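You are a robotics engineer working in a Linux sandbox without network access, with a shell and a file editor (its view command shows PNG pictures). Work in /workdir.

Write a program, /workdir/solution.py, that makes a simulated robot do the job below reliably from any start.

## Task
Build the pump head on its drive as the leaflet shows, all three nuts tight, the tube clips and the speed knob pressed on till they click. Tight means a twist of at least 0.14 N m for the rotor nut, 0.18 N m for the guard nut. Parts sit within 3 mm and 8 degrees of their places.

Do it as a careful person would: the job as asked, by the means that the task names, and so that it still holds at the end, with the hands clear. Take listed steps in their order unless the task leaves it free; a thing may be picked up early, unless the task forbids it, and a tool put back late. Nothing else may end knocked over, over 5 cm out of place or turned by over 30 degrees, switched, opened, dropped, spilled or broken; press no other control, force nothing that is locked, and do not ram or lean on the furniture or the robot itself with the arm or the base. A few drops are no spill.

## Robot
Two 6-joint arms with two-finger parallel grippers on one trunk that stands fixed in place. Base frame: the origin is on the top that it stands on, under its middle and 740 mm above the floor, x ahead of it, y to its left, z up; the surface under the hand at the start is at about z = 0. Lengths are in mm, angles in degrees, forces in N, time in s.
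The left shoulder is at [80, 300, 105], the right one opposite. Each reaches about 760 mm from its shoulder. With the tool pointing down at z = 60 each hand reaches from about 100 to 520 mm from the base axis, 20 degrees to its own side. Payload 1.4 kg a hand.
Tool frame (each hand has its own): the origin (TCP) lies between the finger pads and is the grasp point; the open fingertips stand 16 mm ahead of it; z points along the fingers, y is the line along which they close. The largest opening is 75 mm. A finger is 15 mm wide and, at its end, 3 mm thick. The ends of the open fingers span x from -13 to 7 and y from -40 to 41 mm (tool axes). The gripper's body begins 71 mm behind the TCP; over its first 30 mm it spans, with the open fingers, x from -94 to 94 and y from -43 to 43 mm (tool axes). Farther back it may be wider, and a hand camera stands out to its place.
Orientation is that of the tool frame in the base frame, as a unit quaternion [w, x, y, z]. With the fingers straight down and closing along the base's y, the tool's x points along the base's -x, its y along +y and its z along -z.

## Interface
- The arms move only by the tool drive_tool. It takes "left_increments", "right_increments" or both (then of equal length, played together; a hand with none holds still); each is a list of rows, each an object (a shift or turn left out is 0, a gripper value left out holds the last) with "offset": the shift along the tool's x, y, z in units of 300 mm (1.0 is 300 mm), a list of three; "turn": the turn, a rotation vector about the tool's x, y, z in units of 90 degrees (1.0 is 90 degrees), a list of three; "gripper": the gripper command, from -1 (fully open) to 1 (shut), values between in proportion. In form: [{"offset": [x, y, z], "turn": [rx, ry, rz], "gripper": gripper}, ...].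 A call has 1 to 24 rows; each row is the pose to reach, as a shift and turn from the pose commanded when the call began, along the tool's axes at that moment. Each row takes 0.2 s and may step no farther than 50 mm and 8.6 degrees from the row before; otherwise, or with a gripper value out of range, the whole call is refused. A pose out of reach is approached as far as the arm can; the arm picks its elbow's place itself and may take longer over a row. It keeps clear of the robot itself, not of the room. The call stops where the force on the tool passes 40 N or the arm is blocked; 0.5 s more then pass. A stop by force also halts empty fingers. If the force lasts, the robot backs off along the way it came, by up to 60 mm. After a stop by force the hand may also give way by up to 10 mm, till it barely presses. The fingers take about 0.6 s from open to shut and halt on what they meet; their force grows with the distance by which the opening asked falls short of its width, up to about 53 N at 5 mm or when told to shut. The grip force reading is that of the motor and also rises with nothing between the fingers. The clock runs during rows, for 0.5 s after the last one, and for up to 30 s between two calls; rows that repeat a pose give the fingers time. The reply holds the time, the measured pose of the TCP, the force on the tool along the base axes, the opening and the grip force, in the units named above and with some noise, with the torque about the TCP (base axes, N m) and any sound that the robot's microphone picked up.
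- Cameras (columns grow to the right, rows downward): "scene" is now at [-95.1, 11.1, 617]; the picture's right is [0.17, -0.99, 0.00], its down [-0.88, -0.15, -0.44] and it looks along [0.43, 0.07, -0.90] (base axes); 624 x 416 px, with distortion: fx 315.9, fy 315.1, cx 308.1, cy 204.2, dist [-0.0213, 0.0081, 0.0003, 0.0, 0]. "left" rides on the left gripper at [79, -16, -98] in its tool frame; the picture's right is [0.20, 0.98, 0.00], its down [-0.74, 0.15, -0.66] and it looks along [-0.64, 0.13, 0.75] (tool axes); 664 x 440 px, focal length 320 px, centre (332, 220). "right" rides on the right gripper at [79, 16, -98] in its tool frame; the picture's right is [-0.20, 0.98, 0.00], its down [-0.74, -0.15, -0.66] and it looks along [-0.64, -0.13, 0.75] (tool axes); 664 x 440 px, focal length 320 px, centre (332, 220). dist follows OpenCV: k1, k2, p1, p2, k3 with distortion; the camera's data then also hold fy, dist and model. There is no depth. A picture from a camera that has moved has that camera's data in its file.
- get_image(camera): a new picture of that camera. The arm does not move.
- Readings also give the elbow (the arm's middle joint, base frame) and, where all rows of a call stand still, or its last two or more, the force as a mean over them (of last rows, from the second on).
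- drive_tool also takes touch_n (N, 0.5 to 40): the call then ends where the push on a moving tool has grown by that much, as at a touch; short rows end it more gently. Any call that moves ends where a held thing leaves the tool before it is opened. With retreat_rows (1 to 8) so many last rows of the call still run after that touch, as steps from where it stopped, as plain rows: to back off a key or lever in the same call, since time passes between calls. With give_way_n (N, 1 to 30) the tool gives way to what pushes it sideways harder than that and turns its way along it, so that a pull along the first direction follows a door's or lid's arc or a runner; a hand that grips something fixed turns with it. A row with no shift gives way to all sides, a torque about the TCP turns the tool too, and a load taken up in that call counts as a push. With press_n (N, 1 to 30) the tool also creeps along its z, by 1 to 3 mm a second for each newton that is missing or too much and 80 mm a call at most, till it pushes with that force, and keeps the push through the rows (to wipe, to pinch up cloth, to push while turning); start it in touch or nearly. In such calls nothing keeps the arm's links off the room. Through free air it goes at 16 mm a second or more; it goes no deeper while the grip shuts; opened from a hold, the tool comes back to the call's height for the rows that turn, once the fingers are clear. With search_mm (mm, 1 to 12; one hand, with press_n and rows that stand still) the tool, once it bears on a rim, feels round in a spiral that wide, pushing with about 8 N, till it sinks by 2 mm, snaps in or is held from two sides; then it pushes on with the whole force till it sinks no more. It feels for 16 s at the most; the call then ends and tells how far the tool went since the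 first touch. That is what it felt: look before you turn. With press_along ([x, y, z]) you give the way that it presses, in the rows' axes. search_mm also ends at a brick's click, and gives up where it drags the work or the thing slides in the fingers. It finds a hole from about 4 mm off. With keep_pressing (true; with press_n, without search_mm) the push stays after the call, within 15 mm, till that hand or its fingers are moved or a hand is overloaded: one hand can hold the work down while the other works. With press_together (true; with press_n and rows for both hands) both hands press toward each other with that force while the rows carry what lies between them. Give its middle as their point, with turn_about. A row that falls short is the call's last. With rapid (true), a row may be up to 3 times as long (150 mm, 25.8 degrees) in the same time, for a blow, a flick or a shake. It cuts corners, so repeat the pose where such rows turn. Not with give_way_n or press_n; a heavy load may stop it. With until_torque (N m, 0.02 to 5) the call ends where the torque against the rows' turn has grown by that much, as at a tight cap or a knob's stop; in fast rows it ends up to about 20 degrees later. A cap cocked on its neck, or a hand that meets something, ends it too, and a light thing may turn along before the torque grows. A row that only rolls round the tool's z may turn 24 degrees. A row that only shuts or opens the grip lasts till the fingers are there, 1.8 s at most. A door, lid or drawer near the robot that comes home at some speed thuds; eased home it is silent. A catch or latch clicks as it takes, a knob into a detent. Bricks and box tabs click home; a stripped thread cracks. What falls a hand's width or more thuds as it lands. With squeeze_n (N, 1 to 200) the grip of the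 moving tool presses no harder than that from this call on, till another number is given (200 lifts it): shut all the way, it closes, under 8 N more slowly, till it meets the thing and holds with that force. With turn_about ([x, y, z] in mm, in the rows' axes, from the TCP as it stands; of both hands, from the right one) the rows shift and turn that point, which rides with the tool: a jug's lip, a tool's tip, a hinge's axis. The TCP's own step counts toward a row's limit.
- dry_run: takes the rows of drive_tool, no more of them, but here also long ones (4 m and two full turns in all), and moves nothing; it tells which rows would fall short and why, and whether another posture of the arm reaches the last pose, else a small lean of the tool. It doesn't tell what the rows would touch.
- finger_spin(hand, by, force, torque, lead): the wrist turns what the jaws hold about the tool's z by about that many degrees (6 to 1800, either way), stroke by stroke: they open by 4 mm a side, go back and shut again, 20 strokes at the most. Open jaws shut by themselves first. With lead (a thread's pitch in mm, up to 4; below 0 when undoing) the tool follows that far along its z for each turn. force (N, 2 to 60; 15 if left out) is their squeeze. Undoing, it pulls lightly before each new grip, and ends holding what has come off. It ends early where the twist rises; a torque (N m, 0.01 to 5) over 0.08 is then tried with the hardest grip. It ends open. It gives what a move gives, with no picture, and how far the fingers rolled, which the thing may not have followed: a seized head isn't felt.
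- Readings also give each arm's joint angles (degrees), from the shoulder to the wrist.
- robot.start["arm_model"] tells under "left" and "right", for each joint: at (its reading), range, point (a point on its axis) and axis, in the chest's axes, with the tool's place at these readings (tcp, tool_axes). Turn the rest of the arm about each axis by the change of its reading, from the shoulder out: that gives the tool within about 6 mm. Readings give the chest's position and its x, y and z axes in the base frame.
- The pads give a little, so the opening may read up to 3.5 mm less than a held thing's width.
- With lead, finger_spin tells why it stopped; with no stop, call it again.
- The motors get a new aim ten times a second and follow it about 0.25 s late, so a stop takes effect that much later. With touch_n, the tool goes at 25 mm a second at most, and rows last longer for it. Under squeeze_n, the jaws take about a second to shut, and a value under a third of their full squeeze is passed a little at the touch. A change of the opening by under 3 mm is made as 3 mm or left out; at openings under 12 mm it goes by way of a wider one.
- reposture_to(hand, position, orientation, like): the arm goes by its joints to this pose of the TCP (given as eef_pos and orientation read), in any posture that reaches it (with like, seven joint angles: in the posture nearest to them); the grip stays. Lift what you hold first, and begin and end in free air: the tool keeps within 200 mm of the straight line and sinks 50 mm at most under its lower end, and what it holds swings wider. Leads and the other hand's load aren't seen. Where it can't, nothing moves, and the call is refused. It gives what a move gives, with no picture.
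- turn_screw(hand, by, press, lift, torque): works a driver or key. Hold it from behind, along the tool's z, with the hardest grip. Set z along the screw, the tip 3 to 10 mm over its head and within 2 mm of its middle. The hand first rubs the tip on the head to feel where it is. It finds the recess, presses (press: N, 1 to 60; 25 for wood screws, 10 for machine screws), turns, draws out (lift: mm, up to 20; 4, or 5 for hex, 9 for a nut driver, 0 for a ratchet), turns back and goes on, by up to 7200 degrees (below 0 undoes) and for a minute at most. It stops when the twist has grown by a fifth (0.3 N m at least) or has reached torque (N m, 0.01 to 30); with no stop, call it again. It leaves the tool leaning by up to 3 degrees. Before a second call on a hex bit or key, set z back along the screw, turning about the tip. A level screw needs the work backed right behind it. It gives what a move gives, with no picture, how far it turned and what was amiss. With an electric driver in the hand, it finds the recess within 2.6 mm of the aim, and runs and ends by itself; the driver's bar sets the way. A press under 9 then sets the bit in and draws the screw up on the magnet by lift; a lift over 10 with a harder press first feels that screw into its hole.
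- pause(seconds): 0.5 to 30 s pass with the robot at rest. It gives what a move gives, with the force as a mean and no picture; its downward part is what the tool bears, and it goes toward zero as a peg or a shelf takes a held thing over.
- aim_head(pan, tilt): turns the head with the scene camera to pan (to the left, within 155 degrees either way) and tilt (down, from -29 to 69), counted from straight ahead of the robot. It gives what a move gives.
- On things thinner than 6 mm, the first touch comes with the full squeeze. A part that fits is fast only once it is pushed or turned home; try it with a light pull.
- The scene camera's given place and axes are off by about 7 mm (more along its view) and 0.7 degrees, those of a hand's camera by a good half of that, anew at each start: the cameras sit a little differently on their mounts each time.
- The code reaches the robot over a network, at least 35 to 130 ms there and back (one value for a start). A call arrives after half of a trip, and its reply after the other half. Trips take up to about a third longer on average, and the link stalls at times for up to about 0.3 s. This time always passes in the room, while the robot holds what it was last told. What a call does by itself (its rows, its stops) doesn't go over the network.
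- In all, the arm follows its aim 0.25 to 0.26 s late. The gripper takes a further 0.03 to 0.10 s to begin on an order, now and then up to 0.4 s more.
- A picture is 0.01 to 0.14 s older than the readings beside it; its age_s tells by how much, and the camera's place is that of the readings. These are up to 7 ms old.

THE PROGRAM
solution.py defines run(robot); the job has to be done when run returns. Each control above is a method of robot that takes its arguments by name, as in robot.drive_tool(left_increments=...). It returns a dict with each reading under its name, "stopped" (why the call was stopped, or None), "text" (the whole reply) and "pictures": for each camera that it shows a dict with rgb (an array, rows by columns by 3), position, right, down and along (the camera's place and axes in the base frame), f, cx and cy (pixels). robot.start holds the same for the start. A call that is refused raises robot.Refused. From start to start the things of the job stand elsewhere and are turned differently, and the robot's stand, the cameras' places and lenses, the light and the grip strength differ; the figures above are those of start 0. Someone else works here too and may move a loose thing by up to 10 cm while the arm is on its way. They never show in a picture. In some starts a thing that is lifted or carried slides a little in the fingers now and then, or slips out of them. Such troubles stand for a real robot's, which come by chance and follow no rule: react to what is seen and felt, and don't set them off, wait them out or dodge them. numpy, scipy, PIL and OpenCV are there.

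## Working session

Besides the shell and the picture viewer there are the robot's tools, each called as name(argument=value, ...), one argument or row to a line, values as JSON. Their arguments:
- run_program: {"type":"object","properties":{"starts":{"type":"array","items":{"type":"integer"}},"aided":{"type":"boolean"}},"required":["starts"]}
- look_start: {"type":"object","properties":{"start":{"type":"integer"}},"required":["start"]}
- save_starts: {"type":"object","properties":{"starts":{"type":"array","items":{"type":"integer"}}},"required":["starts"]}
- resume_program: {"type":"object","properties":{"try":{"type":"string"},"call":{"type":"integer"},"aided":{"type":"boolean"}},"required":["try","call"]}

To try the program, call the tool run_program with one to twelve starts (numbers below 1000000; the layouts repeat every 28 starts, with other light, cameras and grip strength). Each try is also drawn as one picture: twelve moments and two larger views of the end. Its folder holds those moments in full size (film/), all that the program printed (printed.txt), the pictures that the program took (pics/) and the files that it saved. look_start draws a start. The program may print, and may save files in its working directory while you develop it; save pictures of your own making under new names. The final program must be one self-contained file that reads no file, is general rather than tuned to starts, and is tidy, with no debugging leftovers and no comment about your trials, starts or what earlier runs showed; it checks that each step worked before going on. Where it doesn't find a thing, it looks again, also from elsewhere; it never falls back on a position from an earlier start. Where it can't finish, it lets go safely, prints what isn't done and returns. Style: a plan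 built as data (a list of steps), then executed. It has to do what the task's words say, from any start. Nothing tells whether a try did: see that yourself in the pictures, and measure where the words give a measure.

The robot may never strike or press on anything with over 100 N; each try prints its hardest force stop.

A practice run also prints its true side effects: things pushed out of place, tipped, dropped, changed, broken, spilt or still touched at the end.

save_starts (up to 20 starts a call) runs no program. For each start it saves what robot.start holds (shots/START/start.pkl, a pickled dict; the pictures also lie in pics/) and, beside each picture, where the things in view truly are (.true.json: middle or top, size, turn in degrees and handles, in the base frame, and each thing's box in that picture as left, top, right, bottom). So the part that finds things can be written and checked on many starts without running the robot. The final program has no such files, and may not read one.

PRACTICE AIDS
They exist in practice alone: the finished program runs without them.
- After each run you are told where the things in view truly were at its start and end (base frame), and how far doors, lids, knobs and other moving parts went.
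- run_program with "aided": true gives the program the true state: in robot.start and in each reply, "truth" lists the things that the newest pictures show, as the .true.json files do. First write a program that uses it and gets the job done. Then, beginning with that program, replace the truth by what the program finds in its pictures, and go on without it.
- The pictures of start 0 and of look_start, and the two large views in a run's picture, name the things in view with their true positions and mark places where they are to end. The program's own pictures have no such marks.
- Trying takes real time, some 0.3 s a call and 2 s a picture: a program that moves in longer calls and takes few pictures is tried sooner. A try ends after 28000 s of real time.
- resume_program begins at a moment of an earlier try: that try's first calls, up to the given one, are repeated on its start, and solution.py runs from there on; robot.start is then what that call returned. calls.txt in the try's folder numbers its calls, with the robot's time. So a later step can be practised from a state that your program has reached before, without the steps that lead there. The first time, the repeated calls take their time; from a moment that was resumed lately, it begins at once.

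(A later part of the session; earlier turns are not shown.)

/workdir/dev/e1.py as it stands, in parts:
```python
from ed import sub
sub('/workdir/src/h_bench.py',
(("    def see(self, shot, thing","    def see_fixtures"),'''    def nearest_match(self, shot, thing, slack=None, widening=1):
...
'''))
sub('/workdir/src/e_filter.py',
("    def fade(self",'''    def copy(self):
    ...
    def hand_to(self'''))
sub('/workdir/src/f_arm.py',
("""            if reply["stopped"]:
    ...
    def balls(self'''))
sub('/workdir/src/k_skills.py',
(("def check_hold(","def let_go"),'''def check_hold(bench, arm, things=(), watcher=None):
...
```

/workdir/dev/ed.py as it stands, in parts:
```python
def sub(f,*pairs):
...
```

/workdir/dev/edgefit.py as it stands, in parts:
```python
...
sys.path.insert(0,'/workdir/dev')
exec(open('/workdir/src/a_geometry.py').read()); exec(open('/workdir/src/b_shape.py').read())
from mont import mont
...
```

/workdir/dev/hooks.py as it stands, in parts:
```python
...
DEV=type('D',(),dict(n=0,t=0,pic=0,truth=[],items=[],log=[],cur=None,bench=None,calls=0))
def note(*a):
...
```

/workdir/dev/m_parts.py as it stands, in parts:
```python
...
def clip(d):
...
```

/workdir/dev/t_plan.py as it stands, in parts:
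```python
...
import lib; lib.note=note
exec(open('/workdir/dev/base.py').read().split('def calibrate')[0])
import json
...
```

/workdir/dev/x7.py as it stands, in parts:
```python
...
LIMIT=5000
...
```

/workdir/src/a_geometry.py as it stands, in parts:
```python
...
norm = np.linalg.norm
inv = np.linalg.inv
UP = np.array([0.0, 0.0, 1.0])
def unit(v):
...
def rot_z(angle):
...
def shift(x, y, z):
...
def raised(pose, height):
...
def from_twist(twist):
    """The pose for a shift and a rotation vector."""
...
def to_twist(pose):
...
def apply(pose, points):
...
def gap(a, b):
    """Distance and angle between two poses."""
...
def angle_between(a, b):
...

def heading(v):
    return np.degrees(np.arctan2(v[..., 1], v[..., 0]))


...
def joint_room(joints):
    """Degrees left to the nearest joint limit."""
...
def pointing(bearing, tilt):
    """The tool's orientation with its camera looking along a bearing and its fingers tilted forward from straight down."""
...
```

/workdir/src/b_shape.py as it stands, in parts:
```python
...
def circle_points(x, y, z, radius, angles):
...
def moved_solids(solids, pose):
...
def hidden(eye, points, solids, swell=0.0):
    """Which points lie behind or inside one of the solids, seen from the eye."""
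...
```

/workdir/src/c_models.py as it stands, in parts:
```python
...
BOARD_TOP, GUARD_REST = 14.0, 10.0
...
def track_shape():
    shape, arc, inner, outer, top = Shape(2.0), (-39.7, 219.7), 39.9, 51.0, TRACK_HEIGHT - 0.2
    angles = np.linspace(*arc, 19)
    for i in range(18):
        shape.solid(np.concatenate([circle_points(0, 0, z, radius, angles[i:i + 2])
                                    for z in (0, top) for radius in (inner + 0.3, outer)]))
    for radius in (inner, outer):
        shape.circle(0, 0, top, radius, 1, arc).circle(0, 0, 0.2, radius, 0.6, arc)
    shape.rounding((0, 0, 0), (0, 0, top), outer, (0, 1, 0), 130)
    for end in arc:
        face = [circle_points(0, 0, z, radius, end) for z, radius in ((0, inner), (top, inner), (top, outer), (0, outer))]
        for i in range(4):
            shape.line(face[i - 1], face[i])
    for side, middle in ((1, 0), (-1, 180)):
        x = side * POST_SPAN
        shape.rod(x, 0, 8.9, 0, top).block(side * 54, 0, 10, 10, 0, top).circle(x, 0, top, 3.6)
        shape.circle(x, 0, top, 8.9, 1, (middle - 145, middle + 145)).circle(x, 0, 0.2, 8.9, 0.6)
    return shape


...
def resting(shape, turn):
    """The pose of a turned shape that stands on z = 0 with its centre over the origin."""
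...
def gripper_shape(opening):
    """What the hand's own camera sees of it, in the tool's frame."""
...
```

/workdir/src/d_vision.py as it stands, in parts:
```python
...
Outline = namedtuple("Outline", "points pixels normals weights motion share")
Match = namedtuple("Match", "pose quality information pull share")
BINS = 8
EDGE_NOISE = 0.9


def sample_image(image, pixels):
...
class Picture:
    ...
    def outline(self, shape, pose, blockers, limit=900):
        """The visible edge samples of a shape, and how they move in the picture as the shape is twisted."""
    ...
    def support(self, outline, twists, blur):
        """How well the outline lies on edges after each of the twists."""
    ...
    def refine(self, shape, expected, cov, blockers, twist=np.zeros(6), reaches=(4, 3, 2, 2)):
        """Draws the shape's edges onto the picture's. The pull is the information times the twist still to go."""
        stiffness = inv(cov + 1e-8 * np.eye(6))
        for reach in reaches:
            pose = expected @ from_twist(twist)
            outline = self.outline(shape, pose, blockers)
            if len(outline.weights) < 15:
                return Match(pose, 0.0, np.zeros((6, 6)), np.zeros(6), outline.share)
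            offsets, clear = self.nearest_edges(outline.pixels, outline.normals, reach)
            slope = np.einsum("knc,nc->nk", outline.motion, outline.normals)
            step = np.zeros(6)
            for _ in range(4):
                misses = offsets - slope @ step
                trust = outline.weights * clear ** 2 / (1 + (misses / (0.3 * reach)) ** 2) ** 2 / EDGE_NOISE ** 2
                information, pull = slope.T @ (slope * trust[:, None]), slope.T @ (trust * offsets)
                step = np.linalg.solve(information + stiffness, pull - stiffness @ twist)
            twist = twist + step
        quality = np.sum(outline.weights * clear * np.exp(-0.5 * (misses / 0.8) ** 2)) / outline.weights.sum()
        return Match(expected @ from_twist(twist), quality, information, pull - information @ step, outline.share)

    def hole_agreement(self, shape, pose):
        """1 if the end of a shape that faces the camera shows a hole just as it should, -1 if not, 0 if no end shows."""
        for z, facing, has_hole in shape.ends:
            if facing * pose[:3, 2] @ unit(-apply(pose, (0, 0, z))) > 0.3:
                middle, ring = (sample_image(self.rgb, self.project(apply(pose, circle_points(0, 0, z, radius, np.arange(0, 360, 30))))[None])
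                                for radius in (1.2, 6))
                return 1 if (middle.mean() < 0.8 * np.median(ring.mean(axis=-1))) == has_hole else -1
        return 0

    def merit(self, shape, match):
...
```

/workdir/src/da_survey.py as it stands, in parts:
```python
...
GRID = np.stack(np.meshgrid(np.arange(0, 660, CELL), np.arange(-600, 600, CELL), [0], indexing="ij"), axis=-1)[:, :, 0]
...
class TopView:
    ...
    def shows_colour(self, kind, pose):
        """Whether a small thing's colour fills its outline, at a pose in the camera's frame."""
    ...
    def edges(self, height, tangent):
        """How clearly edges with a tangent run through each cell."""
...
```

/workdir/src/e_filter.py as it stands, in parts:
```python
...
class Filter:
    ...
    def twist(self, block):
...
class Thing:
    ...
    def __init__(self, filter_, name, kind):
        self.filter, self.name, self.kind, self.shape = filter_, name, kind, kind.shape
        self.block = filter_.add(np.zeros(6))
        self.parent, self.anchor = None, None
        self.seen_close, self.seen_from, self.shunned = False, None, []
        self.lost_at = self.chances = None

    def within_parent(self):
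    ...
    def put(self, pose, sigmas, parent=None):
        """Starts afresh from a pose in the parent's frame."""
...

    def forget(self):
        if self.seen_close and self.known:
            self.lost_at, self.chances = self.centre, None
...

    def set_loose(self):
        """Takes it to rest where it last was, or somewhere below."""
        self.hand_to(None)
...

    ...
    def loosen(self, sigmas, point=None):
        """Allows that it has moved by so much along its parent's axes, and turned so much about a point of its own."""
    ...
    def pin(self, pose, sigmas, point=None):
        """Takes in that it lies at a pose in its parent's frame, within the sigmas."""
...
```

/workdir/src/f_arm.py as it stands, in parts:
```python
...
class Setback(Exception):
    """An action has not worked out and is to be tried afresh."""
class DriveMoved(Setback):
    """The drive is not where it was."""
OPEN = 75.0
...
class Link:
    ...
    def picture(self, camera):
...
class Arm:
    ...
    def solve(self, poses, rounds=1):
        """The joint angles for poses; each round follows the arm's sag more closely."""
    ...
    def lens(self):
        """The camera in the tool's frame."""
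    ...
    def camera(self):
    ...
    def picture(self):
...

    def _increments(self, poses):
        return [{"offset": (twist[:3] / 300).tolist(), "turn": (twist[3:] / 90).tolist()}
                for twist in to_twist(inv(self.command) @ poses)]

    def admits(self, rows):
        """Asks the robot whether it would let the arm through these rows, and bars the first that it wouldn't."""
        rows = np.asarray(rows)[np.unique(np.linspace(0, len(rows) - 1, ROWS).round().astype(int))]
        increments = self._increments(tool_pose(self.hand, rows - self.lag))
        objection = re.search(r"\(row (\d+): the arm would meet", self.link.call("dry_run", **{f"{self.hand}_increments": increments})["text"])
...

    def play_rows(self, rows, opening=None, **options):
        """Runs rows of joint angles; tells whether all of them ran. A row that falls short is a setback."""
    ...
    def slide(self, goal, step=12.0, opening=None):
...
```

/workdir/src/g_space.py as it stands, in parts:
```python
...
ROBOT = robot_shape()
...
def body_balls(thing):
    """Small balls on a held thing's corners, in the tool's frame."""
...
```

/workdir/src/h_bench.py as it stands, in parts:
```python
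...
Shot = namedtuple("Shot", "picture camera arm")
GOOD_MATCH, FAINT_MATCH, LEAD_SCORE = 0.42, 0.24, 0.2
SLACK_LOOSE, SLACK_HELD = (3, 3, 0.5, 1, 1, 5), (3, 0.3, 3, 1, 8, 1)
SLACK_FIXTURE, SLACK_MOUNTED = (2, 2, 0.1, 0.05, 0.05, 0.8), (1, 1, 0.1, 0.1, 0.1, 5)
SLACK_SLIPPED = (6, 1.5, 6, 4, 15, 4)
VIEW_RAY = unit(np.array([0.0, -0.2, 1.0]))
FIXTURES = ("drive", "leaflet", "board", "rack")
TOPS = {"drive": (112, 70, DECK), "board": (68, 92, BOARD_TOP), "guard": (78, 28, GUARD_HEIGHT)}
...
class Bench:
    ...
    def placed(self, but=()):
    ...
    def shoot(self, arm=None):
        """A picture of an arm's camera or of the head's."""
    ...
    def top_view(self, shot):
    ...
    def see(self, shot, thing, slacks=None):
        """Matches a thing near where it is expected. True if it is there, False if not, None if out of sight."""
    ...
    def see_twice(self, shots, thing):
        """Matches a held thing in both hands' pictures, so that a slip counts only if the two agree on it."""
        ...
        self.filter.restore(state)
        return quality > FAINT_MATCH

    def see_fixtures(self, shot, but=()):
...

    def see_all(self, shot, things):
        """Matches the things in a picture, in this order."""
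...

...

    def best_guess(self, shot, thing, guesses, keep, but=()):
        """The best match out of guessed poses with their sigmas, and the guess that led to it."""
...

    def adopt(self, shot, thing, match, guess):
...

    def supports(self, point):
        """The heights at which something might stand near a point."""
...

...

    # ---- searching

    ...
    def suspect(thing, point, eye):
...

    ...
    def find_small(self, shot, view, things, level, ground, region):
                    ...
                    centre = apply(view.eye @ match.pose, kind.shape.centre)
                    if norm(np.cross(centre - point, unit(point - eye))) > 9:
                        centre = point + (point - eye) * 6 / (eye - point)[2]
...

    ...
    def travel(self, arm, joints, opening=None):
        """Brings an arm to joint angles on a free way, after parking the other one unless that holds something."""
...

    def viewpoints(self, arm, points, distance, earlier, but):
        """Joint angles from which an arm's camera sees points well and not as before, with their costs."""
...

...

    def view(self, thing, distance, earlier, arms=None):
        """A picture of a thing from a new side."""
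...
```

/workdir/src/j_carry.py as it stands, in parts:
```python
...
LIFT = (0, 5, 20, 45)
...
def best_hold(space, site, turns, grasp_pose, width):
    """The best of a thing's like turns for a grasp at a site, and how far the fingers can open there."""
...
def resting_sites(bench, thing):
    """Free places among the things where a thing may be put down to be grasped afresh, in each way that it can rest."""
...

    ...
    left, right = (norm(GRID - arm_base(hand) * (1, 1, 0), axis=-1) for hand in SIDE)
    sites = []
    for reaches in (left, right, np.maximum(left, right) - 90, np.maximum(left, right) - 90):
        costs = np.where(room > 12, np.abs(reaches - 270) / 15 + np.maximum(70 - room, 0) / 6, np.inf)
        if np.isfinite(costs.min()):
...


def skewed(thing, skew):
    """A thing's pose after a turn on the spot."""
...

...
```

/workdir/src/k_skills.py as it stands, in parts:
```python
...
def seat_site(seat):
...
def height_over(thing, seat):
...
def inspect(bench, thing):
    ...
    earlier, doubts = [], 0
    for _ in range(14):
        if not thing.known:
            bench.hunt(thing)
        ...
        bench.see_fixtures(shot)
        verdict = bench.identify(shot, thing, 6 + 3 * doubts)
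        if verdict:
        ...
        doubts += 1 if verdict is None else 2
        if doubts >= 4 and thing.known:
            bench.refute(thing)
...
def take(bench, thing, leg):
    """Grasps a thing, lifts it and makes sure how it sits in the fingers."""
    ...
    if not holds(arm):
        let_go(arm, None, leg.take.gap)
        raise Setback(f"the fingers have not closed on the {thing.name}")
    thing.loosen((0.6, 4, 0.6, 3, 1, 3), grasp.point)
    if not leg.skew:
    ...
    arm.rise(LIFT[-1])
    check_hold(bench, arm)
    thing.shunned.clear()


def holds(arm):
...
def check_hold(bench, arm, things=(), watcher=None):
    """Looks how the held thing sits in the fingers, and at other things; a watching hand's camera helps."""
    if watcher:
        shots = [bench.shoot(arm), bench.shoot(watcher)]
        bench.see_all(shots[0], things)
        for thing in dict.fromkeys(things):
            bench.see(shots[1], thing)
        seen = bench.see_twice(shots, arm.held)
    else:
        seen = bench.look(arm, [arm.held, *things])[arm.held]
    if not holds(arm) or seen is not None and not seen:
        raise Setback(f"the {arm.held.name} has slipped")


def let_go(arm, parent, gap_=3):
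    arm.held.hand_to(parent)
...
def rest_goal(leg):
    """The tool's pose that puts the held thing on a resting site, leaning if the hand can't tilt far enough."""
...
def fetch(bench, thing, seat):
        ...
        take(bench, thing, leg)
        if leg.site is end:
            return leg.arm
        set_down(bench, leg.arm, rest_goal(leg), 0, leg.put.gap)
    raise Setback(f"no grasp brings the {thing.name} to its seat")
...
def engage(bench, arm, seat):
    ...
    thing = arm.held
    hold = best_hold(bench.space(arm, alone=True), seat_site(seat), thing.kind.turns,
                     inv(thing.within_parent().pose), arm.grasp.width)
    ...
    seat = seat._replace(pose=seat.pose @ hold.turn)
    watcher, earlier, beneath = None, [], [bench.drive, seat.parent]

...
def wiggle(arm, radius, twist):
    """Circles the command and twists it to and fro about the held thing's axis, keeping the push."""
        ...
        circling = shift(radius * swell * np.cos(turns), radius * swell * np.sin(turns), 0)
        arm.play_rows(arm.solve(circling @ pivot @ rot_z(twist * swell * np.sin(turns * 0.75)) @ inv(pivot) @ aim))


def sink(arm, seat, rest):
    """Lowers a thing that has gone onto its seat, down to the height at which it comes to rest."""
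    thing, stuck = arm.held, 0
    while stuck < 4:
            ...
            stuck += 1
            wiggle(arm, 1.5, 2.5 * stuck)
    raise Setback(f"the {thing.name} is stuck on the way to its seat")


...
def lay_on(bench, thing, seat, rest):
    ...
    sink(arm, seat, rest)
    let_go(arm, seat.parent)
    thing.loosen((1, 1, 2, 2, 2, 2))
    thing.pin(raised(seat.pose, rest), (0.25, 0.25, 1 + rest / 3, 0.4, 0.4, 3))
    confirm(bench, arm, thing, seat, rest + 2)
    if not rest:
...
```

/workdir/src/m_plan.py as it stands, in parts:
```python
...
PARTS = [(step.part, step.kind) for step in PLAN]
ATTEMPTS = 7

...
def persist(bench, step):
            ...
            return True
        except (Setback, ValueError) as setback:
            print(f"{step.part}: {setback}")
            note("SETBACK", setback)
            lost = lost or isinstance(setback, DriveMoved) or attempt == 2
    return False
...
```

```bash
cd /workdir && cat dev/hooks.py dev/base.py dev/ed.py dev/lib.py dev/world.py dev/t_id.py dev/t_id2.py dev/t_sv.py; ls runs | tail -20
```

```text
# development hooks, exec'd after the program's source
import pickle,time,os,sys,traceback
sys.path.insert(0,'/workdir/dev')
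from mont import mont
np.set_printoptions(precision=2,suppress=True,linewidth=200)
DEV=type('D',(),dict(n=0,t=0,pic=0,truth=[],items=[],log=[],cur=None,bench=None,calls=0))
def note(*a):
    with open('notes.txt','a') as f: print(f'[{DEV.calls} t{DEV.t:.0f} p{DEV.pic}]',*a,file=f)
_call=Link.call
def call(self,name,**k):
    r=_call(self,name,**k); DEV.calls+=1
    if 'time' in r: DEV.t=r['time']
    if DEV.t>LIMIT: raise RuntimeError('dev time limit')
    if r.get('truth'): DEV.truth=r['truth']
    DEV.log.append((name,k,{a:b for a,b in r.items() if a!='pictures'}))
    odd={a:b for a,b in r.items() if not any(a.endswith(e) for e in ('eef_pos','orientation','force','torque','opening','angles','elbow','z of','text','time','pictures','truth','tilt','chest position','chest axes','so far')) and b}
    if odd and name!='dry_run': note('REPLY',name,odd)
    return r
Link.call=call
def flush():
    p=DEV.cur
    if p is None: return
    im=cv2.resize((255*(p.rgb[:,:,::-1]/255)**.8).astype('u1'),None,fx=2,fy=2,interpolation=cv2.INTER_CUBIC)
    for uv,c in zip(DEV.items,itertools.cycle([(0,255,0),(255,0,255),(0,255,255),(255,255,0)])):
        for q in uv*2+.5: cv2.circle(im,tuple((q*16).astype(int)),11,c,-1,cv2.LINE_AA,4)
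    cv2.imwrite(f'o{DEV.pic:03d}.jpg',im if p.size[0]==624 else im[::-1,::-1],[1,88]); DEV.items=[]; DEV.cur=None
_pic=Link.picture
def picture(self,camera):
    flush(); p=_pic(self,camera); DEV.pic+=1; DEV.cur=p
    if DEV.bench is not None: pickle.dump((camera,p.rgb.astype('u1'),p.given_pose,p.focal,p.middle,p.distortion,snapshot(DEV.bench),DEV.truth),open(f'k{DEV.pic:03d}.pkl','wb')) if os.environ.get('KEEP','1')=='1' else 0
    return p
Link.picture=picture
def snapshot(b):
    f=b.filter; u=f.used; ref=lambda p: None if p is None else (p.hand if isinstance(p,Arm) else b.things.index(p))
    return dict(mean=f.mean[:u].copy(),cov=f.cov[:u,:u].astype('f8'),readings={k:v for k,v in b.link.readings.items() if k not in('pictures','truth')},stand=b.stand,
      arms=[{**{k:getattr(a,k) for k in('given_mount','command','lag','joints','barred','taken_at')},'held':ref(a.held),'grasp':a.grasp and tuple(a.grasp)} for a in b.arms],
      things=[(ref(t.parent),{k:v for k,v in vars(t).items() if k not in('filter','name','kind','shape','parent','block','shunned','chances')}) for t in b.things])
def restore(b,s):
    u=len(s['mean']); b.filter.mean[:u]=s['mean']; b.filter.cov[:u,:u]=s['cov']; b.stand=s['stand']
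    de=lambda p: None if p is None else ([a for a in b.arms if a.hand==p][0] if isinstance(p,str) else b.things[p])
    for t,(p,d) in zip(b.things,s['things']): vars(t).update(d); t.parent=de(p)
    for a,d in zip(b.arms,s['arms']): vars(a).update(d); a.held=de(d['held']); a.grasp=d['grasp'] and Grasp(*d['grasp'])
    b.link.readings={**b.link.readings,**s['readings']}
_tm=Filter.take_match
def take_match(self,relation,match,floor):
    c=getattr(DEV,'centre',np.zeros(3)); DEV.last=(match,to_twist(shift(*-c)@inv(relation().pose)@match.pose@shift(*c))); _tm(self,relation,match,floor)
Filter.take_match=take_match
def show(bench,shot,thing):
    if thing.known: DEV.items.append(shot.picture.outline(thing.shape,inv(shot.camera().pose)@thing.pose,bench.blockers(shot,thing.shape,thing.pose,[thing])).pixels)
_see=Bench.see
def see(self,shot,thing,*a,**k):
    DEV.last=None; DEV.centre=thing.shape.centre; r=_see(self,shot,thing,*a,**k)
    if r is not None: show(self,shot,thing); note('   see',shot.arm.hand[0] if shot.arm else 'h',thing.name,r,*((round(DEV.last[0].quality,2),round(DEV.last[0].share,2),DEV.last[1].round(1)) if DEV.last else ()))
    return r
Bench.see=see
_st=Bench.see_twice
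def st(self,shots,thing):
    a=thing.within_parent().pose@shift(*thing.shape.centre); r=_st(self,shots,thing); show(self,shots[1],thing); note('   moved',to_twist(inv(a)@thing.within_parent().pose@shift(*thing.shape.centre)).round(1)); return r
Bench.see_twice=st
_id=Bench.identify; _bg=Bench.best_guess; _lc=TopView.shows_colour
def bg(self,*a): r=_bg(self,*a); DEV.q=getattr(DEV,'q',[])+[r[0] and (a[1].name,round(float(r[0].quality),2),round(float(r[0].share),2),a[0].picture.hole_agreement(a[1].shape,r[0].pose))]; DEV.col=None; return r
def lc(self,*a): DEV.col=_lc(self,*a); return DEV.col
Bench.best_guess=bg; TopView.shows_colour=lc
def identify(self,shot,thing,*a,**k):
    DEV.q=[]; r=_id(self,shot,thing,*a,**k); show(self,shot,thing); note('   identify',thing.name,r,DEV.q,DEV.col,*((thing.centre.round(1),'tilt',angle_between(thing.pose[:3,2],UP).round()) if thing.known else ())); return r
Bench.identify=identify
_se=Bench.search
def search(self,shot):
    m=[t for t in self.things if not t.known]; r=_se(self,shot)
    for t in m: show(self,shot,t)
    note('   search',' '.join(f'{t.name}:'+(f'{t.centre[0]:.0f},{t.centre[1]:.0f}' if t.known else 'MISSING') for t in m)); return r
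Bench.search=search
_init=Bench.__init__
def init(self,*a): _init(self,*a); DEV.bench=self
Bench.__init__=init
def checkpoint(name): pickle.dump((DEV.calls,DEV.pic,snapshot(DEV.bench)),open(f'cp_{name}.pkl','wb')); note('CHECKPOINT',name,DEV.calls,'cpu',round(time.process_time()))
def finish(): flush(); pickle.dump(DEV.log,open('log.pkl','wb')); note('END cpu',round(time.process_time()))
NAMES={'pump drive':'drive','pump rotor':'rotor','rotor plate':'plate','roller':'roller','rotor nut':'brass nut','guard nut':'black nut','tube track':'track','rotor guard':'guard','speed knob':'knob','blue tube clip':'blue clip','red tube clip':'red clip','peg board':'board'}
START=int(os.getcwd().split('start')[-1]) if 'start' in os.getcwd() else -1
def judge(b,T,things=None):
    out=[]
    for t in things or b.things:
        tr=[x for x in T if NAMES.get(x['name']) and KINDS[NAMES[x['name']]] is t.kind]
        if not t.known: out.append(t.name.replace(' ','')+':-')
        elif tr:
            e=min(norm(t.centre[:2]-x['centre'][:2]) for x in tr); y=wrap(heading(t.pose[:3,0])-tr[0]['yaw'],t.kind.rests[0].period or 1) if t.shape.radius>25 else 0
            if e>18 or abs(y)>12: out.append(f"{t.name.replace(' ','').upper()}:{t.centre[0]:.0f},{t.centre[1]:.0f}y{y:.0f}")
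        elif t.name in FIXTURES: out.append(f'{t.name}({t.pose[0,3]:.0f},{t.pose[1,3]:.0f},{heading(t.pose[:3,0]):.0f})')
    return ' '.join(out)
def tname(n): return [(t['centre'],t['yaw'],t['tilt']) for t in DEV.truth if t['name']==n]
def begin(bench):
    get_bearings(bench); note('JUDGE',judge(bench,DEV.truth)); checkpoint('cal')
def state(tag,arm,home):
    note(tag,to_twist(inv(home)@(arm.held.pose if arm.held else arm.pose)),'F',arm.reading('force'),'M',arm.reading('wrist_torque'),'dq',arm.aim-arm.joints,'o',arm.opening)
real_run=run
def run(robot):
    try:
        if START in SPECIAL: bench=Bench(robot,PARTS); main(bench,bench.named,bench.drive)
        else: real_run(robot)
    except Exception: note(traceback.format_exc()); print(traceback.format_exc()[-200:])
    finally:
        import resource; note('RSS',resource.getrusage(0).ru_maxrss//1024); checkpoint('end'); finish()
def sub(f,*pairs):
    s=open(f).read()
    for a,b in pairs:
        if isinstance(a,tuple): i=s.index(a[0]); j=s.index(a[1],i) if a[1] else len(s); s=s[:i]+b+s[j:]
        else:
            assert a in s,(f,a); s=s.replace(a,b)
    open(f,'w').write(s)
import glob,sys,pickle,json,time,os
sys.path.insert(0,'/workdir/dev')
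for _f in sorted(glob.glob('/workdir/src/*.py')): exec(compile(open(_f).read(),_f,'exec'))
from mont import mont
np.set_printoptions(precision=2,suppress=True,linewidth=170)
NONE=np.zeros((0,FACES,4))
def draw(p,items,size=420,pad=14,flip=True):
    """items: (shape,pose,blockers)"""
    U=[p.outline(*it).pixels for it in items]; uv=np.concatenate(U)
    if not len(uv): uv=np.array([[0,0],p.size])
    lo=np.maximum(uv.min(0)-pad,0).astype(int);hi=np.minimum(uv.max(0)+pad,p.size).astype(int); s=size/(hi-lo).max()
    im=cv2.resize((255*(p.rgb[lo[1]:hi[1],lo[0]:hi[0],::-1]/255)**.8).astype('u1'),None,fx=s,fy=s,interpolation=cv2.INTER_CUBIC)
    for u,c in zip(U,itertools.cycle([(0,255,0),(255,0,255),(0,255,255),(255,255,0)])):
        for q in (u-lo+.5)*s-.5: cv2.circle(im,tuple((q*16).astype(int)),12,c,-1,cv2.LINE_AA,4)
    return np.ascontiguousarray(im[::-1,::-1] if flip else im)
def label(im,t): cv2.putText(im,t,(3,16),0,.5,(0,0,255),2); return im
class _R:
    class Refused(Exception): pass
    def __init__(s,n=1): s.start=pickle.load(open(f'/workdir/shots/{n}/start.pkl','rb'))
def _hooks():
    s=open('/workdir/dev/hooks.py').read(); exec(s[s.index('def snapshot'):s.index('_tm=')],globals())
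_hooks()
def load(run,k):
    """bench, arm, picture, truth as they were when picture k of a run was taken"""
    cam,rgb,G,f,m,dist,snap,truth=pickle.load(open(glob.glob(f'/workdir/runs/{run}*/k{k:03d}.pkl')[0],'rb'))
    p=Picture(dict(rgb=rgb,f=f[0],fy=f[1],cx=m[0],cy=m[1],dist=dist,right=G[:3,0],down=G[:3,1],along=G[:3,2],position=G[:3,3]))
    b=Bench(_R(),PARTS); restore(b,snap); arm=None
    if cam!='scene': arm=[a for a in b.arms if a.hand==cam][0]; arm.joints=joint_angles(cam,G@inv(arm.given_mount))
    return b,arm,p,truth
from fake import *
N={'pump drive':'drive','pump rotor':'rotor','rotor plate':'plate','roller':'roller','rotor nut':'brass nut','guard nut':'black nut','tube track':'track','rotor guard':'guard','speed knob':'knob','blue tube clip':'blue clip','red tube clip':'red clip'}
W=pickle.load(open('/workdir/dev/world.pkl','rb'))
def world(n,flip=0):
    b=Bench(FakeRobot(n),PARTS); w=W[n]
    for a in b.arms: a.joints=parked(a); a.command=tool_pose(a.hand,a.joints)
    for k,v in w['fix'].items():
        if k!='drive': b.named(k).put(v if (n,k)!=(15,'leaflet') else shift(505,150,0)@rot_z(-6),np.ones(6))
    for t in w['T']:
        if t['name'] not in N: continue
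        th=next(x for x in b.things if x.kind is KINDS[N[t['name']]] and not x.known)
        tilt=t['tilt']; turn=np.eye(4)
        if tilt>10:
            if 'clip' in th.name: turn=rot_z(180*flip)@(rot_x(180) if tilt>150 else rot_x(90) if t['foot_top_z'][1]-t['foot_top_z'][0]<18.5 else rot_y(90))
            else: turn=rot_z(180*flip)@rot_y(tilt)
        st=resting(th.shape,turn); z=t['centre'][2]-apply(st,th.shape.centre)[2]
        if th.name=='drive' or abs(z)<3: z=0
        th.put(shift(*t['centre'][:2],z)@rot_z(t['yaw'])@st,np.ones(6)); th.seen_close=True
        if th.name=='guard': b.stand=th.pose
    return b
def seat_of(b,s): return Seat(b.named(s.parent),s.pose,s.entry)
def mount(b,s): b.named(s.part).put(s.pose,np.ones(6),b.named(s.parent))
from lib import *
import re
N={'pump drive':'drive','pump rotor':'rotor','rotor plate':'plate','roller':'roller','rotor nut':'brass nut','guard nut':'black nut','tube track':'track','rotor guard':'guard','speed knob':'knob','blue tube clip':'blue clip','red tube clip':'red clip'}
def iso(p,shape,pose,blockers):
    o=p.outline(shape,pose,blockers); off,clear=p.nearest_edges(o.pixels,o.normals,2); s=clear*np.exp(-.5*(off/.8)**2)
    a=np.radians(np.arange(0,180,15)); w=o.weights[:,None]*(o.normals@[np.cos(a),np.sin(a)])**6
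    return ((s@w+0.0)/(w.sum(0)+1e-9)).min()
rows=[]
for f in sorted(glob.glob('/workdir/runs/01[56]*/notes.txt'))[int(sys.argv[1])::2]:
    run=f.split('/')[-2]; done=set()
    for l in open(f):
        m=re.match(r"\[\d+ t\d+ p(\d+)\]\s+identify (.*?) (True|False|None) ",l)
        if not m or m.group(1) in done: continue
        k,name=int(m.group(1)),m.group(2); done.add(m.group(1))
        try: b,arm,p,T=load(run,k)
        except Exception as e: print('skip',run,k,e); continue
        t=b.named(name)
        if not t.small or not t.known: continue
        shot=Shot(p,arm.camera,arm); b.see_fixtures(shot)
        gs=b.guesses(t,t.centre,t.seen_from,7)+[(t.pose,(3,3,2,3,3,5))]*t.seen_close
        match,guess=b.best_guess(shot,t,gs,10,[t])
        if not match or match.quality<.1: continue
        P=arm.camera().pose@match.pose; c=apply(P,t.shape.centre); tilt=angle_between(P[:3,2],UP)
        tr=[x for x in T if x['name'] in N and KINDS[N[x['name']]] is t.kind and x['centre'][2]<50]
        x=min(tr,key=lambda x:norm(c-x['centre'])) if tr else None
        d=norm((c-x['centre'])[:2]) if x else 999
        dt=0 if x is None else min(abs(tilt-x['tilt']),abs(180-tilt-x['tilt']) if 'roller' in name else 999)
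        lab='none' if d>28 else 'ok' if dt<15 and abs(c[2]-x['centre'][2])<5 else 'pose'
        rows.append((lab,run[-3:],k,name,match.quality,iso(p,t.shape,match.pose,b.blockers(shot,t.shape,P,[t])),match.share,p.hole_agreement(t.shape,match.pose),tilt,d,b.top_view(shot).shows_colour(t.kind,match.pose)))
pickle.dump(rows,open(f'id{sys.argv[1]}.pkl','wb'))
import pickle,numpy as np
R=pickle.load(open('/workdir/dev/id0.pkl','rb'))+pickle.load(open('/workdir/dev/id1.pkl','rb'))
for kind in ('roller','rotor nut','guard nut','knob','clip'):
    r=[x for x in R if kind in x[3] and x[0]=='ok' and x[6]>.5]
    print(kind,len(r),'q',np.percentile([x[4] for x in r],[0,5,25,50]).round(2),'iso',np.percentile([x[5] for x in r],[0,5,25,50]).round(2),'colour',np.mean([x[10] for x in r]).round(2))
for x in sorted(R):
    if x[0]!='ok' and x[4]>.45 and x[6]>.5: print(x[0],x[1],x[2],x[3],*[f'{v:.2f}' for v in x[4:7]],x[7],round(x[8]),round(x[9]),x[10])
from fake import *
from t_col import scene
import lib
N={'pump drive':'drive','pump rotor':'rotor','rotor plate':'plate','roller':'roller','rotor nut':'brass nut','guard nut':'black nut','tube track':'track','rotor guard':'guard','speed knob':'knob','blue tube clip':'blue clip','red tube clip':'red clip','peg board':'board'}
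def judge(b,T):
    out=[]
    for t in b.things:
        tr=[x for x in T if N.get(x['name']) and (KINDS[N[x["name"]]] is t.kind or t.small and KINDS[N[x["name"]]].colour==t.kind.colour and x["name"]!="rotor plate")]
        if not t.known: out.append(t.name.replace(' ','')+':-')
        elif tr:
            e=min(norm(t.centre[:2]-x['centre'][:2]) for x in tr); y=wrap(heading(t.pose[:3,0])-tr[0]['yaw'],t.kind.rests[0].period or 1) if t.shape.radius>25 else 0
            if e>20 or abs(y)>12: out.append(f"{t.name.replace(' ','').upper()}:{t.centre[0]:.0f},{t.centre[1]:.0f}y{y:.0f}")
        else: out.append(f'{t.name}({t.pose[0,3]:.0f},{t.pose[1,3]:.0f},{heading(t.pose[:3,0]):.0f})')
    return ' '.join(out)
if __name__=='__main__':
  for n in sys.argv[1:]:
    if n.isdigit(): p,E,T,r=scene(int(n)); b=Bench(FakeRobot(n),PARTS)
    else:
        cam,rgb,G,f,m,dist,snap,T=pickle.load(open(glob.glob(f'/workdir/runs/{n}/k001.pkl')[0],'rb'))
        p=Picture(dict(rgb=rgb,f=f[0],fy=f[1],cx=m[0],cy=m[1],dist=dist,right=G[:3,0],down=G[:3,1],along=G[:3,2],position=G[:3,3])); E=G; b=Bench(FakeRobot(1),PARTS)
        for a in b.arms: a.joints=np.array([50.*SIDE[a.hand],2,-2,-25,0,0])
    b.unseen=np.ones(GRID.shape[:2],bool); t0=time.time()
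    b.search(Shot(p,lambda: Estimate.exact(E)@b.filter.twist(b.head_mount),None)); print(n,judge(b,T),f't{time.time()-t0:.0f}')
015_start148
015_start149
015_start150
015_start153
015_start157
015_start161
016_start168
016_start171
016_start173
016_start175
016_start176
016_start179
016_start180
016_start181
016_start185
016_start186
016_start187
016_start189
017_start1
017_start2
```

```bash
cd /workdir && cp -r src src_016 && cat > dev/e20.py <<'EOF'
from ed import sub
S='/workdir/src/'
sub(S+'f_arm.py',(('    def _increments','    def admits'),'''    def _increments(self, poses):
        twists = to_twist(inv(self.command) @ poses)
        for before, turn in zip(twists[:, 3:], twists[1:, 3:]):
            if norm(turn) > 90 and turn @ before < 0:
                turn *= 1 - 360 / norm(turn)
        return [{"offset": (twist[:3] / 300).tolist(), "turn": (twist[3:] / 90).tolist()} for twist in twists]

'''))
sub(S+'j_carry.py',('''    sites = []
    for reaches in''','''    cramped = np.maximum(200 - np.minimum(np.minimum(left, right), norm(GRID, axis=-1) + 30), 0)
    sites = []
    for reaches in'''),
('np.maximum(70 - room, 0) / 6, np.inf)','np.maximum(70 - room, 0) / 6 + cramped / 3, np.inf)'),
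('''def skewed(''','''def present_hold(space, site):
    """The best way to bring the held thing to a site, as it now sits in the fingers."""
    arm = space.arm
    return best_hold(space, site, arm.held.kind.turns, inv(arm.held.within_parent().pose), arm.grasp.width)


def unloading(bench, leg):
    """A leg that ends on the best resting site instead, for a grasp that has not come out as planned."""
    space = bench.space(leg.arm, alone=True)
    legs = [leg._replace(put=present_hold(space, site), site=site) for site in resting_sites(bench, leg.arm.held)]
    legs = [leg for leg in legs if np.isfinite(leg.put.cost)]
    if not legs:
        raise Setback(f"there is no place to put the {leg.arm.held.name} down")
    return min(legs, key=lambda leg: leg.put.cost + leg.site.cost)


def skewed('''))
sub(S+'d_vision.py',('"pose quality information pull share"','"pose quality weakest information pull share"'),
('EDGE_NOISE = 0.9\n','EDGE_NOISE = 0.9\nDIRECTIONS = circle_points(0, 0, 0, 1, np.arange(0, 180, 15))[:, :2].T\n'),
('Match(pose, 0.0, np.zeros','Match(pose, 0.0, 0.0, np.zeros'),
('''        """Draws the shape's edges onto the picture's. The pull is the information times the twist still to go."""''',
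'''        """Draws the shape's edges onto the picture's.

        The quality is the share of its edges that are found, the weakest that share for the worst direction of edges.
        The pull is the information times the twist still to go.
        """'''),
(('        quality = np.sum(outline.weights * clear','    def hole_agreement'),'''        found = clear * np.exp(-0.5 * (misses / 0.8) ** 2)
        facing = outline.weights[:, None] * (outline.normals @ DIRECTIONS) ** 6
        return Match(expected @ from_twist(twist), np.average(found, weights=outline.weights),
                     (found @ facing / (facing.sum(axis=0) + 1e-9)).min(), information, pull - information @ step, outline.share)

'''))
sub(S+'a_geometry.py',('''def heading(v):''','''def beside_ray(point, eye, through):
    """How far a point lies from the line of sight through another."""
    return norm(np.cross(point - eye, unit(through - eye)))


def heading(v):'''))
sub(S+'e_filter.py',('''        self.lost_at = self.chances = None
''','''        self.sighting = self.lost_at = self.chances = None
'''),
(('    def forget(self)','    def set_loose'),'''    def distrust(self):
        """Takes its place for a mere guess."""
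        if self.seen_close and self.known:
            self.lost_at, self.chances = self.centre, None
        self.seen_close, self.sighting = False, None

    def forget(self):
        self.distrust()
        self.parent, self.anchor, self.shunned = None, None, []

    def sighted_again(self, pose):
        """Notes a pose at which it seems to lie, and tells whether it lay so at the last look."""
        before, self.sighting = self.pose if self.seen_close and self.known else self.sighting, pose
        if before is None:
            return False
        distances, angles = gap(before @ self.kind.turns, pose)
        return bool(np.any((distances < 6) & (angles < 16)))

'''))
sub(S+'h_bench.py',
('VIEW_RAY = unit(np.array([0.0, -0.2, 1.0]))\n','''View = namedtuple("View", "farther slant cost")
VIEWS = (View(1, 0.2, 0), View(1.45, 0.2, 3), View(1, 0.48, 3), View(1.45, 0.48, 5), View(1.9, 0.2, 6), View(1.9, 0.48, 8))
'''),
('GOOD_MATCH, FAINT_MATCH, LEAD_SCORE = 0.42, 0.24, 0.2\n','GOOD_MATCH, FAINT_MATCH, LEAD_SCORE = 0.42, 0.24, 0.2\nCLEAR_OUTLINE, FAINT_OUTLINE = 0.6, 0.33\n'),
(('    def see_all','    def best_guess'),'''    def see_all(self, shots, things):
        """Matches the things in this order. One is missing if a picture should show it and none does."""
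        seen = {}
        for thing in dict.fromkeys(things):
            verdicts = [self.see(shot, thing) for shot in shots if thing.known]
            seen[thing] = any(verdicts) or (False if False in verdicts else None)
        if seen.get(self.drive) is False:
            raise DriveMoved("the drive has moved")
        return seen

    def look(self, arm, things):
        return self.see_all([self.shoot(arm)], things)

'''),
(('    def supports','    # ---- searching'),'''    def footings(self, thing, point, eye, rise):
        """The places at which a thing may stand if its centre, so high over its foot, lies on a line of sight."""
        def under(height):
            return eye + (point - eye) * (height + rise - eye[2]) / (point - eye)[2] - rise * UP

        def outside(support, place):
            return (np.abs(apply(inv(support.pose), place)[:2]) - TOPS[support.name][:2]).max()

        if thing.name == "guard":
            return [under(GUARD_REST), under(0)]
        supports = [support for support in self.placed() if support.name in TOPS]
        tops = [(support, under(support.pose[2, 3] + TOPS[support.name][2])) for support in supports]
        places = [place for support, place in tops if outside(support, place) < 10]
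        covered = any(outside(support, under(0)) < -10 for support in supports if support.name in FIXTURES)
        return places if places and covered else [under(0), *places]

    def guesses(self, thing, point, eye, reach):
        """Poses with sigmas in which a thing might rest on the line of sight from an eye to a point."""
        step, guesses = float(np.clip(900 / thing.shape.radius, 10, 30)), []
        for rest in thing.kind.rests:
            stand = resting(thing.shape, rest.turn)
            tilting = 8 if rest.cost is None and rest.period == 360 else 1.5
            sigmas = (reach, reach, 0.3 * tilting, tilting, tilting, 0.4 * step if rest.period else 0.01)
            for place in self.footings(thing, point, eye, apply(stand, thing.shape.centre)[2]):
                guesses += [(shift(*place) @ rot_z(yaw) @ stand, sigmas) for yaw in np.arange(0, max(rest.period, 1), step)]
        return guesses

    def lookalikes(self, thing):
        return [other for other in self.things
                if other is thing or other.small and thing.small and other.kind.colour == thing.kind.colour]

    def likeliest(self, shot, thing, reach):
        """The loose thing of like colour that best explains what lies near a thing's place, with its match and guess."""
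        loose = sorted((other for other in self.lookalikes(thing) if not other.parent),
                       key=lambda other: (other is thing, not other.seen_close))
        options = []
        for other in {id(other.kind): other for other in loose}.values():
            guesses = self.guesses(other, thing.centre, thing.seen_from, reach)
            guesses += [(thing.pose, (reach / 2, reach / 2, 2, 3, 3, 5))] * (other is thing and thing.seen_close)
            match, guess = self.best_guess(shot, other, guesses, 10, [thing])
            options += [(other, match, guess)] if match else []
        return max(options, key=lambda option: shot.picture.merit(option[0].shape, option[1]), default=(None, None, None))

    def identify(self, shot, thing, reach):
        """Finds from close by how a thing rests near where it is thought to be. None if that is still unclear."""
        found, match, guess = self.likeliest(shot, thing, reach)
        if not found:
            return None
        if match.quality < GOOD_MATCH + 0.05 or found is not thing and found.seen_close:
            return False
        if match.share < 0.5 or shot.picture.hole_agreement(found.shape, match.pose) < (found.name == "knob"):
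            return None
        eye, pose = shot.camera().pose[:3, 3], shot.camera().pose @ match.pose
        centre = apply(pose, found.shape.centre)
        if thing.small:
            if match.weakest < FAINT_OUTLINE or not self.top_view(shot).shows_colour(found.kind, match.pose):
                return False
            if any(other.parent and beside_ray(other.centre, eye, centre) < 9 for other in self.lookalikes(thing) if other.known):
                return None
            if not found.sighted_again(pose) and match.weakest < CLEAR_OUTLINE:
                return None
        if found is not thing:
            thing.forget()
            if found.known:
                self.suspect(thing, found.centre, found.seen_from)
        self.adopt(shot, found, match, guess)
        found.seen_close, found.seen_from = True, eye
        for other in self.placed([found]):
            if other.small and not other.parent and norm(other.centre - centre) < 14:
                other.forget()
        return found is thing or None

'''),
('if norm(np.cross(centre - point, unit(point - eye))) > 9:','if beside_ray(centre, eye, point) > 9:'),
(('    def viewpoints','    def view(self'),'''    def viewpoints(self, arm, points, distance, view, earlier, but):
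        """Joint angles from which an arm's camera sees points well and not as before, with their costs."""
        middle, other = points.mean(axis=0), self.other(arm)
        bearings, tilts = np.meshgrid(np.arange(0, 360, 15), (-15, 0, 15, 30, 45, 60))
        cameras = pointing(bearings.ravel(), tilts.ravel()) @ arm.lens().pose
        sights = cameras[:, :3, :3] @ unit(np.array([0, -view.slant, 1]))
        cameras[:, :3, 3] = middle - sights * distance * view.farther
        joints = arm.solve(cameras @ inv(arm.lens().pose))
        room = self.space(arm, alone=not other.held).room(joints, OPEN, body_balls(arm.held) if arm.held else None)
        costs = (view.cost + np.abs(angle_between(sights, -UP) - 35) / 12 + np.abs(joints - arm.joints).max(axis=1) / 60
                 + np.maximum(20 - joint_room(joints), 0) / 8 + np.maximum(25 - room, 0) / 6)
        for sight in earlier:
            costs += 8 * np.exp(-angle_between(sights, sight) / 20)
        bodies = [(thing.shape, thing.pose) for thing in self.placed(but)] + [(ROBOT, np.eye(4))]
        if other.held:
            costs += 14 * (sights @ unit(middle - other.camera().pose[:3, 3])) ** 2
            bodies.append((gripper_shape(round(other.opening, 1)), other.pose))
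        solids = np.concatenate([moved_solids(shape.solids, pose) for shape, pose in bodies])

        def unseen(camera):
            _, down, depth = apply(inv(camera), points).T
            return np.mean(hidden(camera[:3, 3], points, solids) | (np.abs(down) > 0.66 * depth))

        return [(costs[i] + 20 * unseen(cameras[i]), arm, joints[i], sights[i])
                for i in np.flatnonzero((room > 10) & (joint_room(joints) > 4))]

    def go_to_view(self, points, distance, earlier, arms=None, but=()):
        """Brings a camera to a new view of points, and notes its line of sight among the earlier ones."""
        options, untried = [], list(VIEWS)
        for _ in range(6):
            while untried and not (options and options[0][0] < untried[0].cost + 3):
                view = untried.pop(0)
                options += [option for arm in arms or self.arms for option in self.viewpoints(arm, points, distance, view, earlier, but)]
                options.sort(key=lambda option: option[0])
            if not options:
                break
            _, arm, joints, sight = options.pop(0)
            try:
                self.travel(arm, joints, None if arm.held else OPEN)
            except Setback:
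                options = [option for option in options if option[1] is not arm or np.abs(option[2] - joints).max() > 15]
                continue
            earlier.append(sight)
            return arm
        raise Setback("no good view is in reach")

'''))
sub(S+'k_skills.py',
('if doubts >= 4 and','if doubts >= 5 and'),
('range(14):\n        if not thing.known','range(18):\n        if not thing.known'),
('6 + 3 * doubts','6 + 2.5 * doubts'),
('''        let_go(arm, None, leg.take.gap)
''','''        let_go(arm, None, leg.take.gap)
        thing.distrust()
'''),
('''    check_hold(bench, arm)
    thing.shunned.clear()
''','''    check_hold(bench, arm)
'''),
(('''    if watcher:
        shots''','def let_go'),'''    if watcher:
        shots = [bench.shoot(arm), bench.shoot(watcher)]
        seen = {**bench.see_all(shots, things), arm.held: bench.see_twice(shots, arm.held)}
    else:
        seen = bench.look(arm, [arm.held, *things])
    if not holds(arm) or seen[arm.held] is False:
        raise Setback(f"the {arm.held.name} has slipped")
    for thing in things:
        if seen[thing] is False:
            raise Setback(f"the {thing.name} has moved")


'''),
('''        if leg.site is end:
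            return leg.arm
''','''        if leg.site is end and np.isfinite(present_hold(bench.space(leg.arm, alone=True), end).cost):
            return leg.arm
        if leg.site is end or joint_room(leg.arm.solve(raised(rest_goal(leg), np.array(LIFT)))).min() < 1.5:
            leg = unloading(bench, leg)
'''),
(('    hold = best_hold(bench.space(arm, alone=True), seat_site','    watcher, earlier'),'''    seat = seat._replace(pose=seat.pose @ present_hold(bench.space(arm, alone=True), seat_site(seat)).turn)
'''),
('''        arm.play_rows(arm.solve(circling @ pivot @ rot_z(twist * swell * np.sin(turns * 0.75)) @ inv(pivot) @ aim))
''','''        rows = arm.solve(circling @ pivot @ rot_z(twist * swell * np.sin(turns * 0.75)) @ inv(pivot) @ aim)
        if joint_room(rows).min() > 0:
            arm.play_rows(rows)
'''),
('''comes to rest."""
    thing, stuck''','''comes to rest or as far as it goes."""
    thing, stuck'''),
('''            wiggle(arm, 1.5, 2.5 * stuck)
    raise Setback(f"the {thing.name} is stuck on the way to its seat")
''','''            wiggle(arm, 1.5, 2.5 * stuck)
    arm.slide(arm.pose, 5)
'''),
('''    let_go(arm, seat.parent)
    thing.loosen((1, 1, 2, 2, 2, 2))
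    thing.pin(raised(seat.pose, rest), (0.25, 0.25, 1 + rest / 3, 0.4, 0.4, 3))
''','''    drop = max(height_over(thing, seat) - rest - 2, 0)
    let_go(arm, seat.parent)
    thing.loosen((1, 1, 2 + drop, 2, 2, 2))
    thing.pin(raised(seat.pose, rest), (0.25, 0.25, 1 + rest / 3 + drop, 0.4, 0.4, 3))
'''))
sub(S+'h_bench.py',('        return quality > FAINT_MATCH\n','        return bool(quality > FAINT_MATCH)\n'))
sub(S+'m_plan.py',('ATTEMPTS = 7','ATTEMPTS = 12'),('or attempt == 2','or attempt % 5 == 2'),('except (Setback, ValueError) as','except Exception as'))
sub('/workdir/dev/hooks.py',("if DEV.t>LIMIT: raise RuntimeError('dev time limit')","if DEV.t>LIMIT: raise KeyboardInterrupt('dev time limit')"),
("round(float(r[0].quality),2),round(float(r[0].share),2),a[0]","round(float(r[0].quality),2),round(float(r[0].weakest),2),round(float(r[0].share),2),a[0]"))
sub('/workdir/dev/base.py',('except Exception: note','except BaseException: note'))
sub(S+'m_plan.py',('note("SETBACK", setback)','note("SETBACK", setback, "" if isinstance(setback, Setback) else traceback.format_exc())'))
EOF
cd dev && python e20.py && cd .. && grep -n "supports(\|see_all\|VIEW_RAY" -r src dev/*.py | grep -v e20 | head; cat dev/t_all.py dev/fake.py
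```

```text
src/k_skills.py:127:        seen = {**bench.see_all(shots, things), arm.held: bench.see_twice(shots, arm.held)}
src/h_bench.py:158:    def see_all(self, shots, things):
src/h_bench.py:169:        return self.see_all([self.shoot(arm)], things)
dev/e1.py:54:(("    def look(self, arm, things)","    def best_guess"),'''    def see_all(self, shot, things):
dev/e1.py:62:        return self.see_all(self.shoot(arm), things)
dev/e1.py:98:        bench.see_all(shots[0], things)
from world import *
import lib
COST=[]
lib.note=lambda *a: COST.append(a[1])
for n in map(int,sys.argv[1:]):
    b=world(n); out=[]; t0=time.time()
    for s in PLAN:
        t=b.named(s.part)
        if t.known:
            leg=next_leg(b,t,seat_site(seat_of(b,s))); c=COST[-1]
            out.append(f'{c:.0f}' if c<100 else f'[{s.part} {c:.0f} {t.centre.round().astype(int).tolist()} {leg and (leg.skew,t.kind.grasps[leg.grasp][1:])}]')
        else: out.append('?')
        mount(b,s)
    print(n,' '.join(out),f't{time.time()-t0:.0f}',flush=True)
from lib import *
class FakeRobot:
    class Refused(Exception): pass
    def __init__(s,n): s.start=pickle.load(open(f'/workdir/shots/{n}/start.pkl','rb'))
```

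```bash
cd /workdir && grep -c "see . rotor False" runs/01[56]*/notes.txt | grep -v ":0"; grep -B2 -A2 "see . rotor False" runs/016_start1{68,71,73,75,79,80,81,85,86,87}/notes.txt | cut -c1-150 | head -40
```

```text
runs/015_start150/notes.txt:1
runs/016_start176/notes.txt:5
```

```bash
cd /workdir/dev && (timeout 550 python t_sv.py $(seq 0 13) > /tmp/a0.txt 2>&1 & timeout 550 python t_sv.py $(seq 14 27) > /tmp/a1.txt 2>&1; wait); cat /tmp/a0.txt /tmp/a1.txt | sed -E 's/(leaflet|rack)\([^)]*\) ?//g'
```

```text
0 board(358,-154,90) ROLLER3:446,-164y0 t8
1 board(370,-178,90) t8
2 board(378,-181,89) ROLLER4:398,18y0 t7
3 board(387,-142,95) rack:- plate:- KNOB:399,-438y0 t6
4 board(384,-171,90) track:- t7
5 rack:- GUARDNUT1:466,-444y0 t7
6 board(337,-150,96) rack:- ROLLER4:319,603y0 TRACK:304,356y77 t7
7 rack:- ROLLER4:662,-138y0 blueclip:- t7
8 board(382,-177,90) KNOB:295,-119y0 t7
9 board(385,-166,90) plate:- track:- KNOB:483,-156y0 t7
10 board(388,-176,89) track:- t7
11 board(348,-187,88) ROLLER1:469,-190y0 track:- t7
12 rack:- ROLLER4:277,-606y0 t7
13 rack:- track:- blueclip:- KNOB:478,-447y0 t7
14 rack:- roller4:- TRACK:483,336y32 KNOB:470,-441y0 t8
15 leaflet:- board(371,-168,92) rack:- t7
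16 rack:- TRACK:396,203y31 KNOB:286,-313y0 t8
17 board(385,-171,90) rack:- rotor:- ROLLER4:471,-445y0 plate:- track:- t7
18 board(337,-223,90) rack:- ROLLER3:442,-44y0 ROLLER4:442,115y0 plate:- KNOB:418,-394y0 t7
19 board(381,-182,90) t7
20 rack:- blueclip:- t7
21 board(383,-174,89) rotor:- plate:- TRACK:484,400y14 t7
22 board(385,-171,90) TRACK:500,398y-16 t7
23 rack:- ROLLER2:76,466y0 ROLLER3:424,-43y0 roller4:- t7
24 board(388,-180,90) rotor:- plate(179,214,73) TRACK:345,275y18 t7
25 rack:- blueclip:- redclip:- t8
26 rack:- TRACK:460,286y-36 blueclip:- t7
27 board(391,-172,91) ROLLER4:362,-34y0 rotornut:- t7
```

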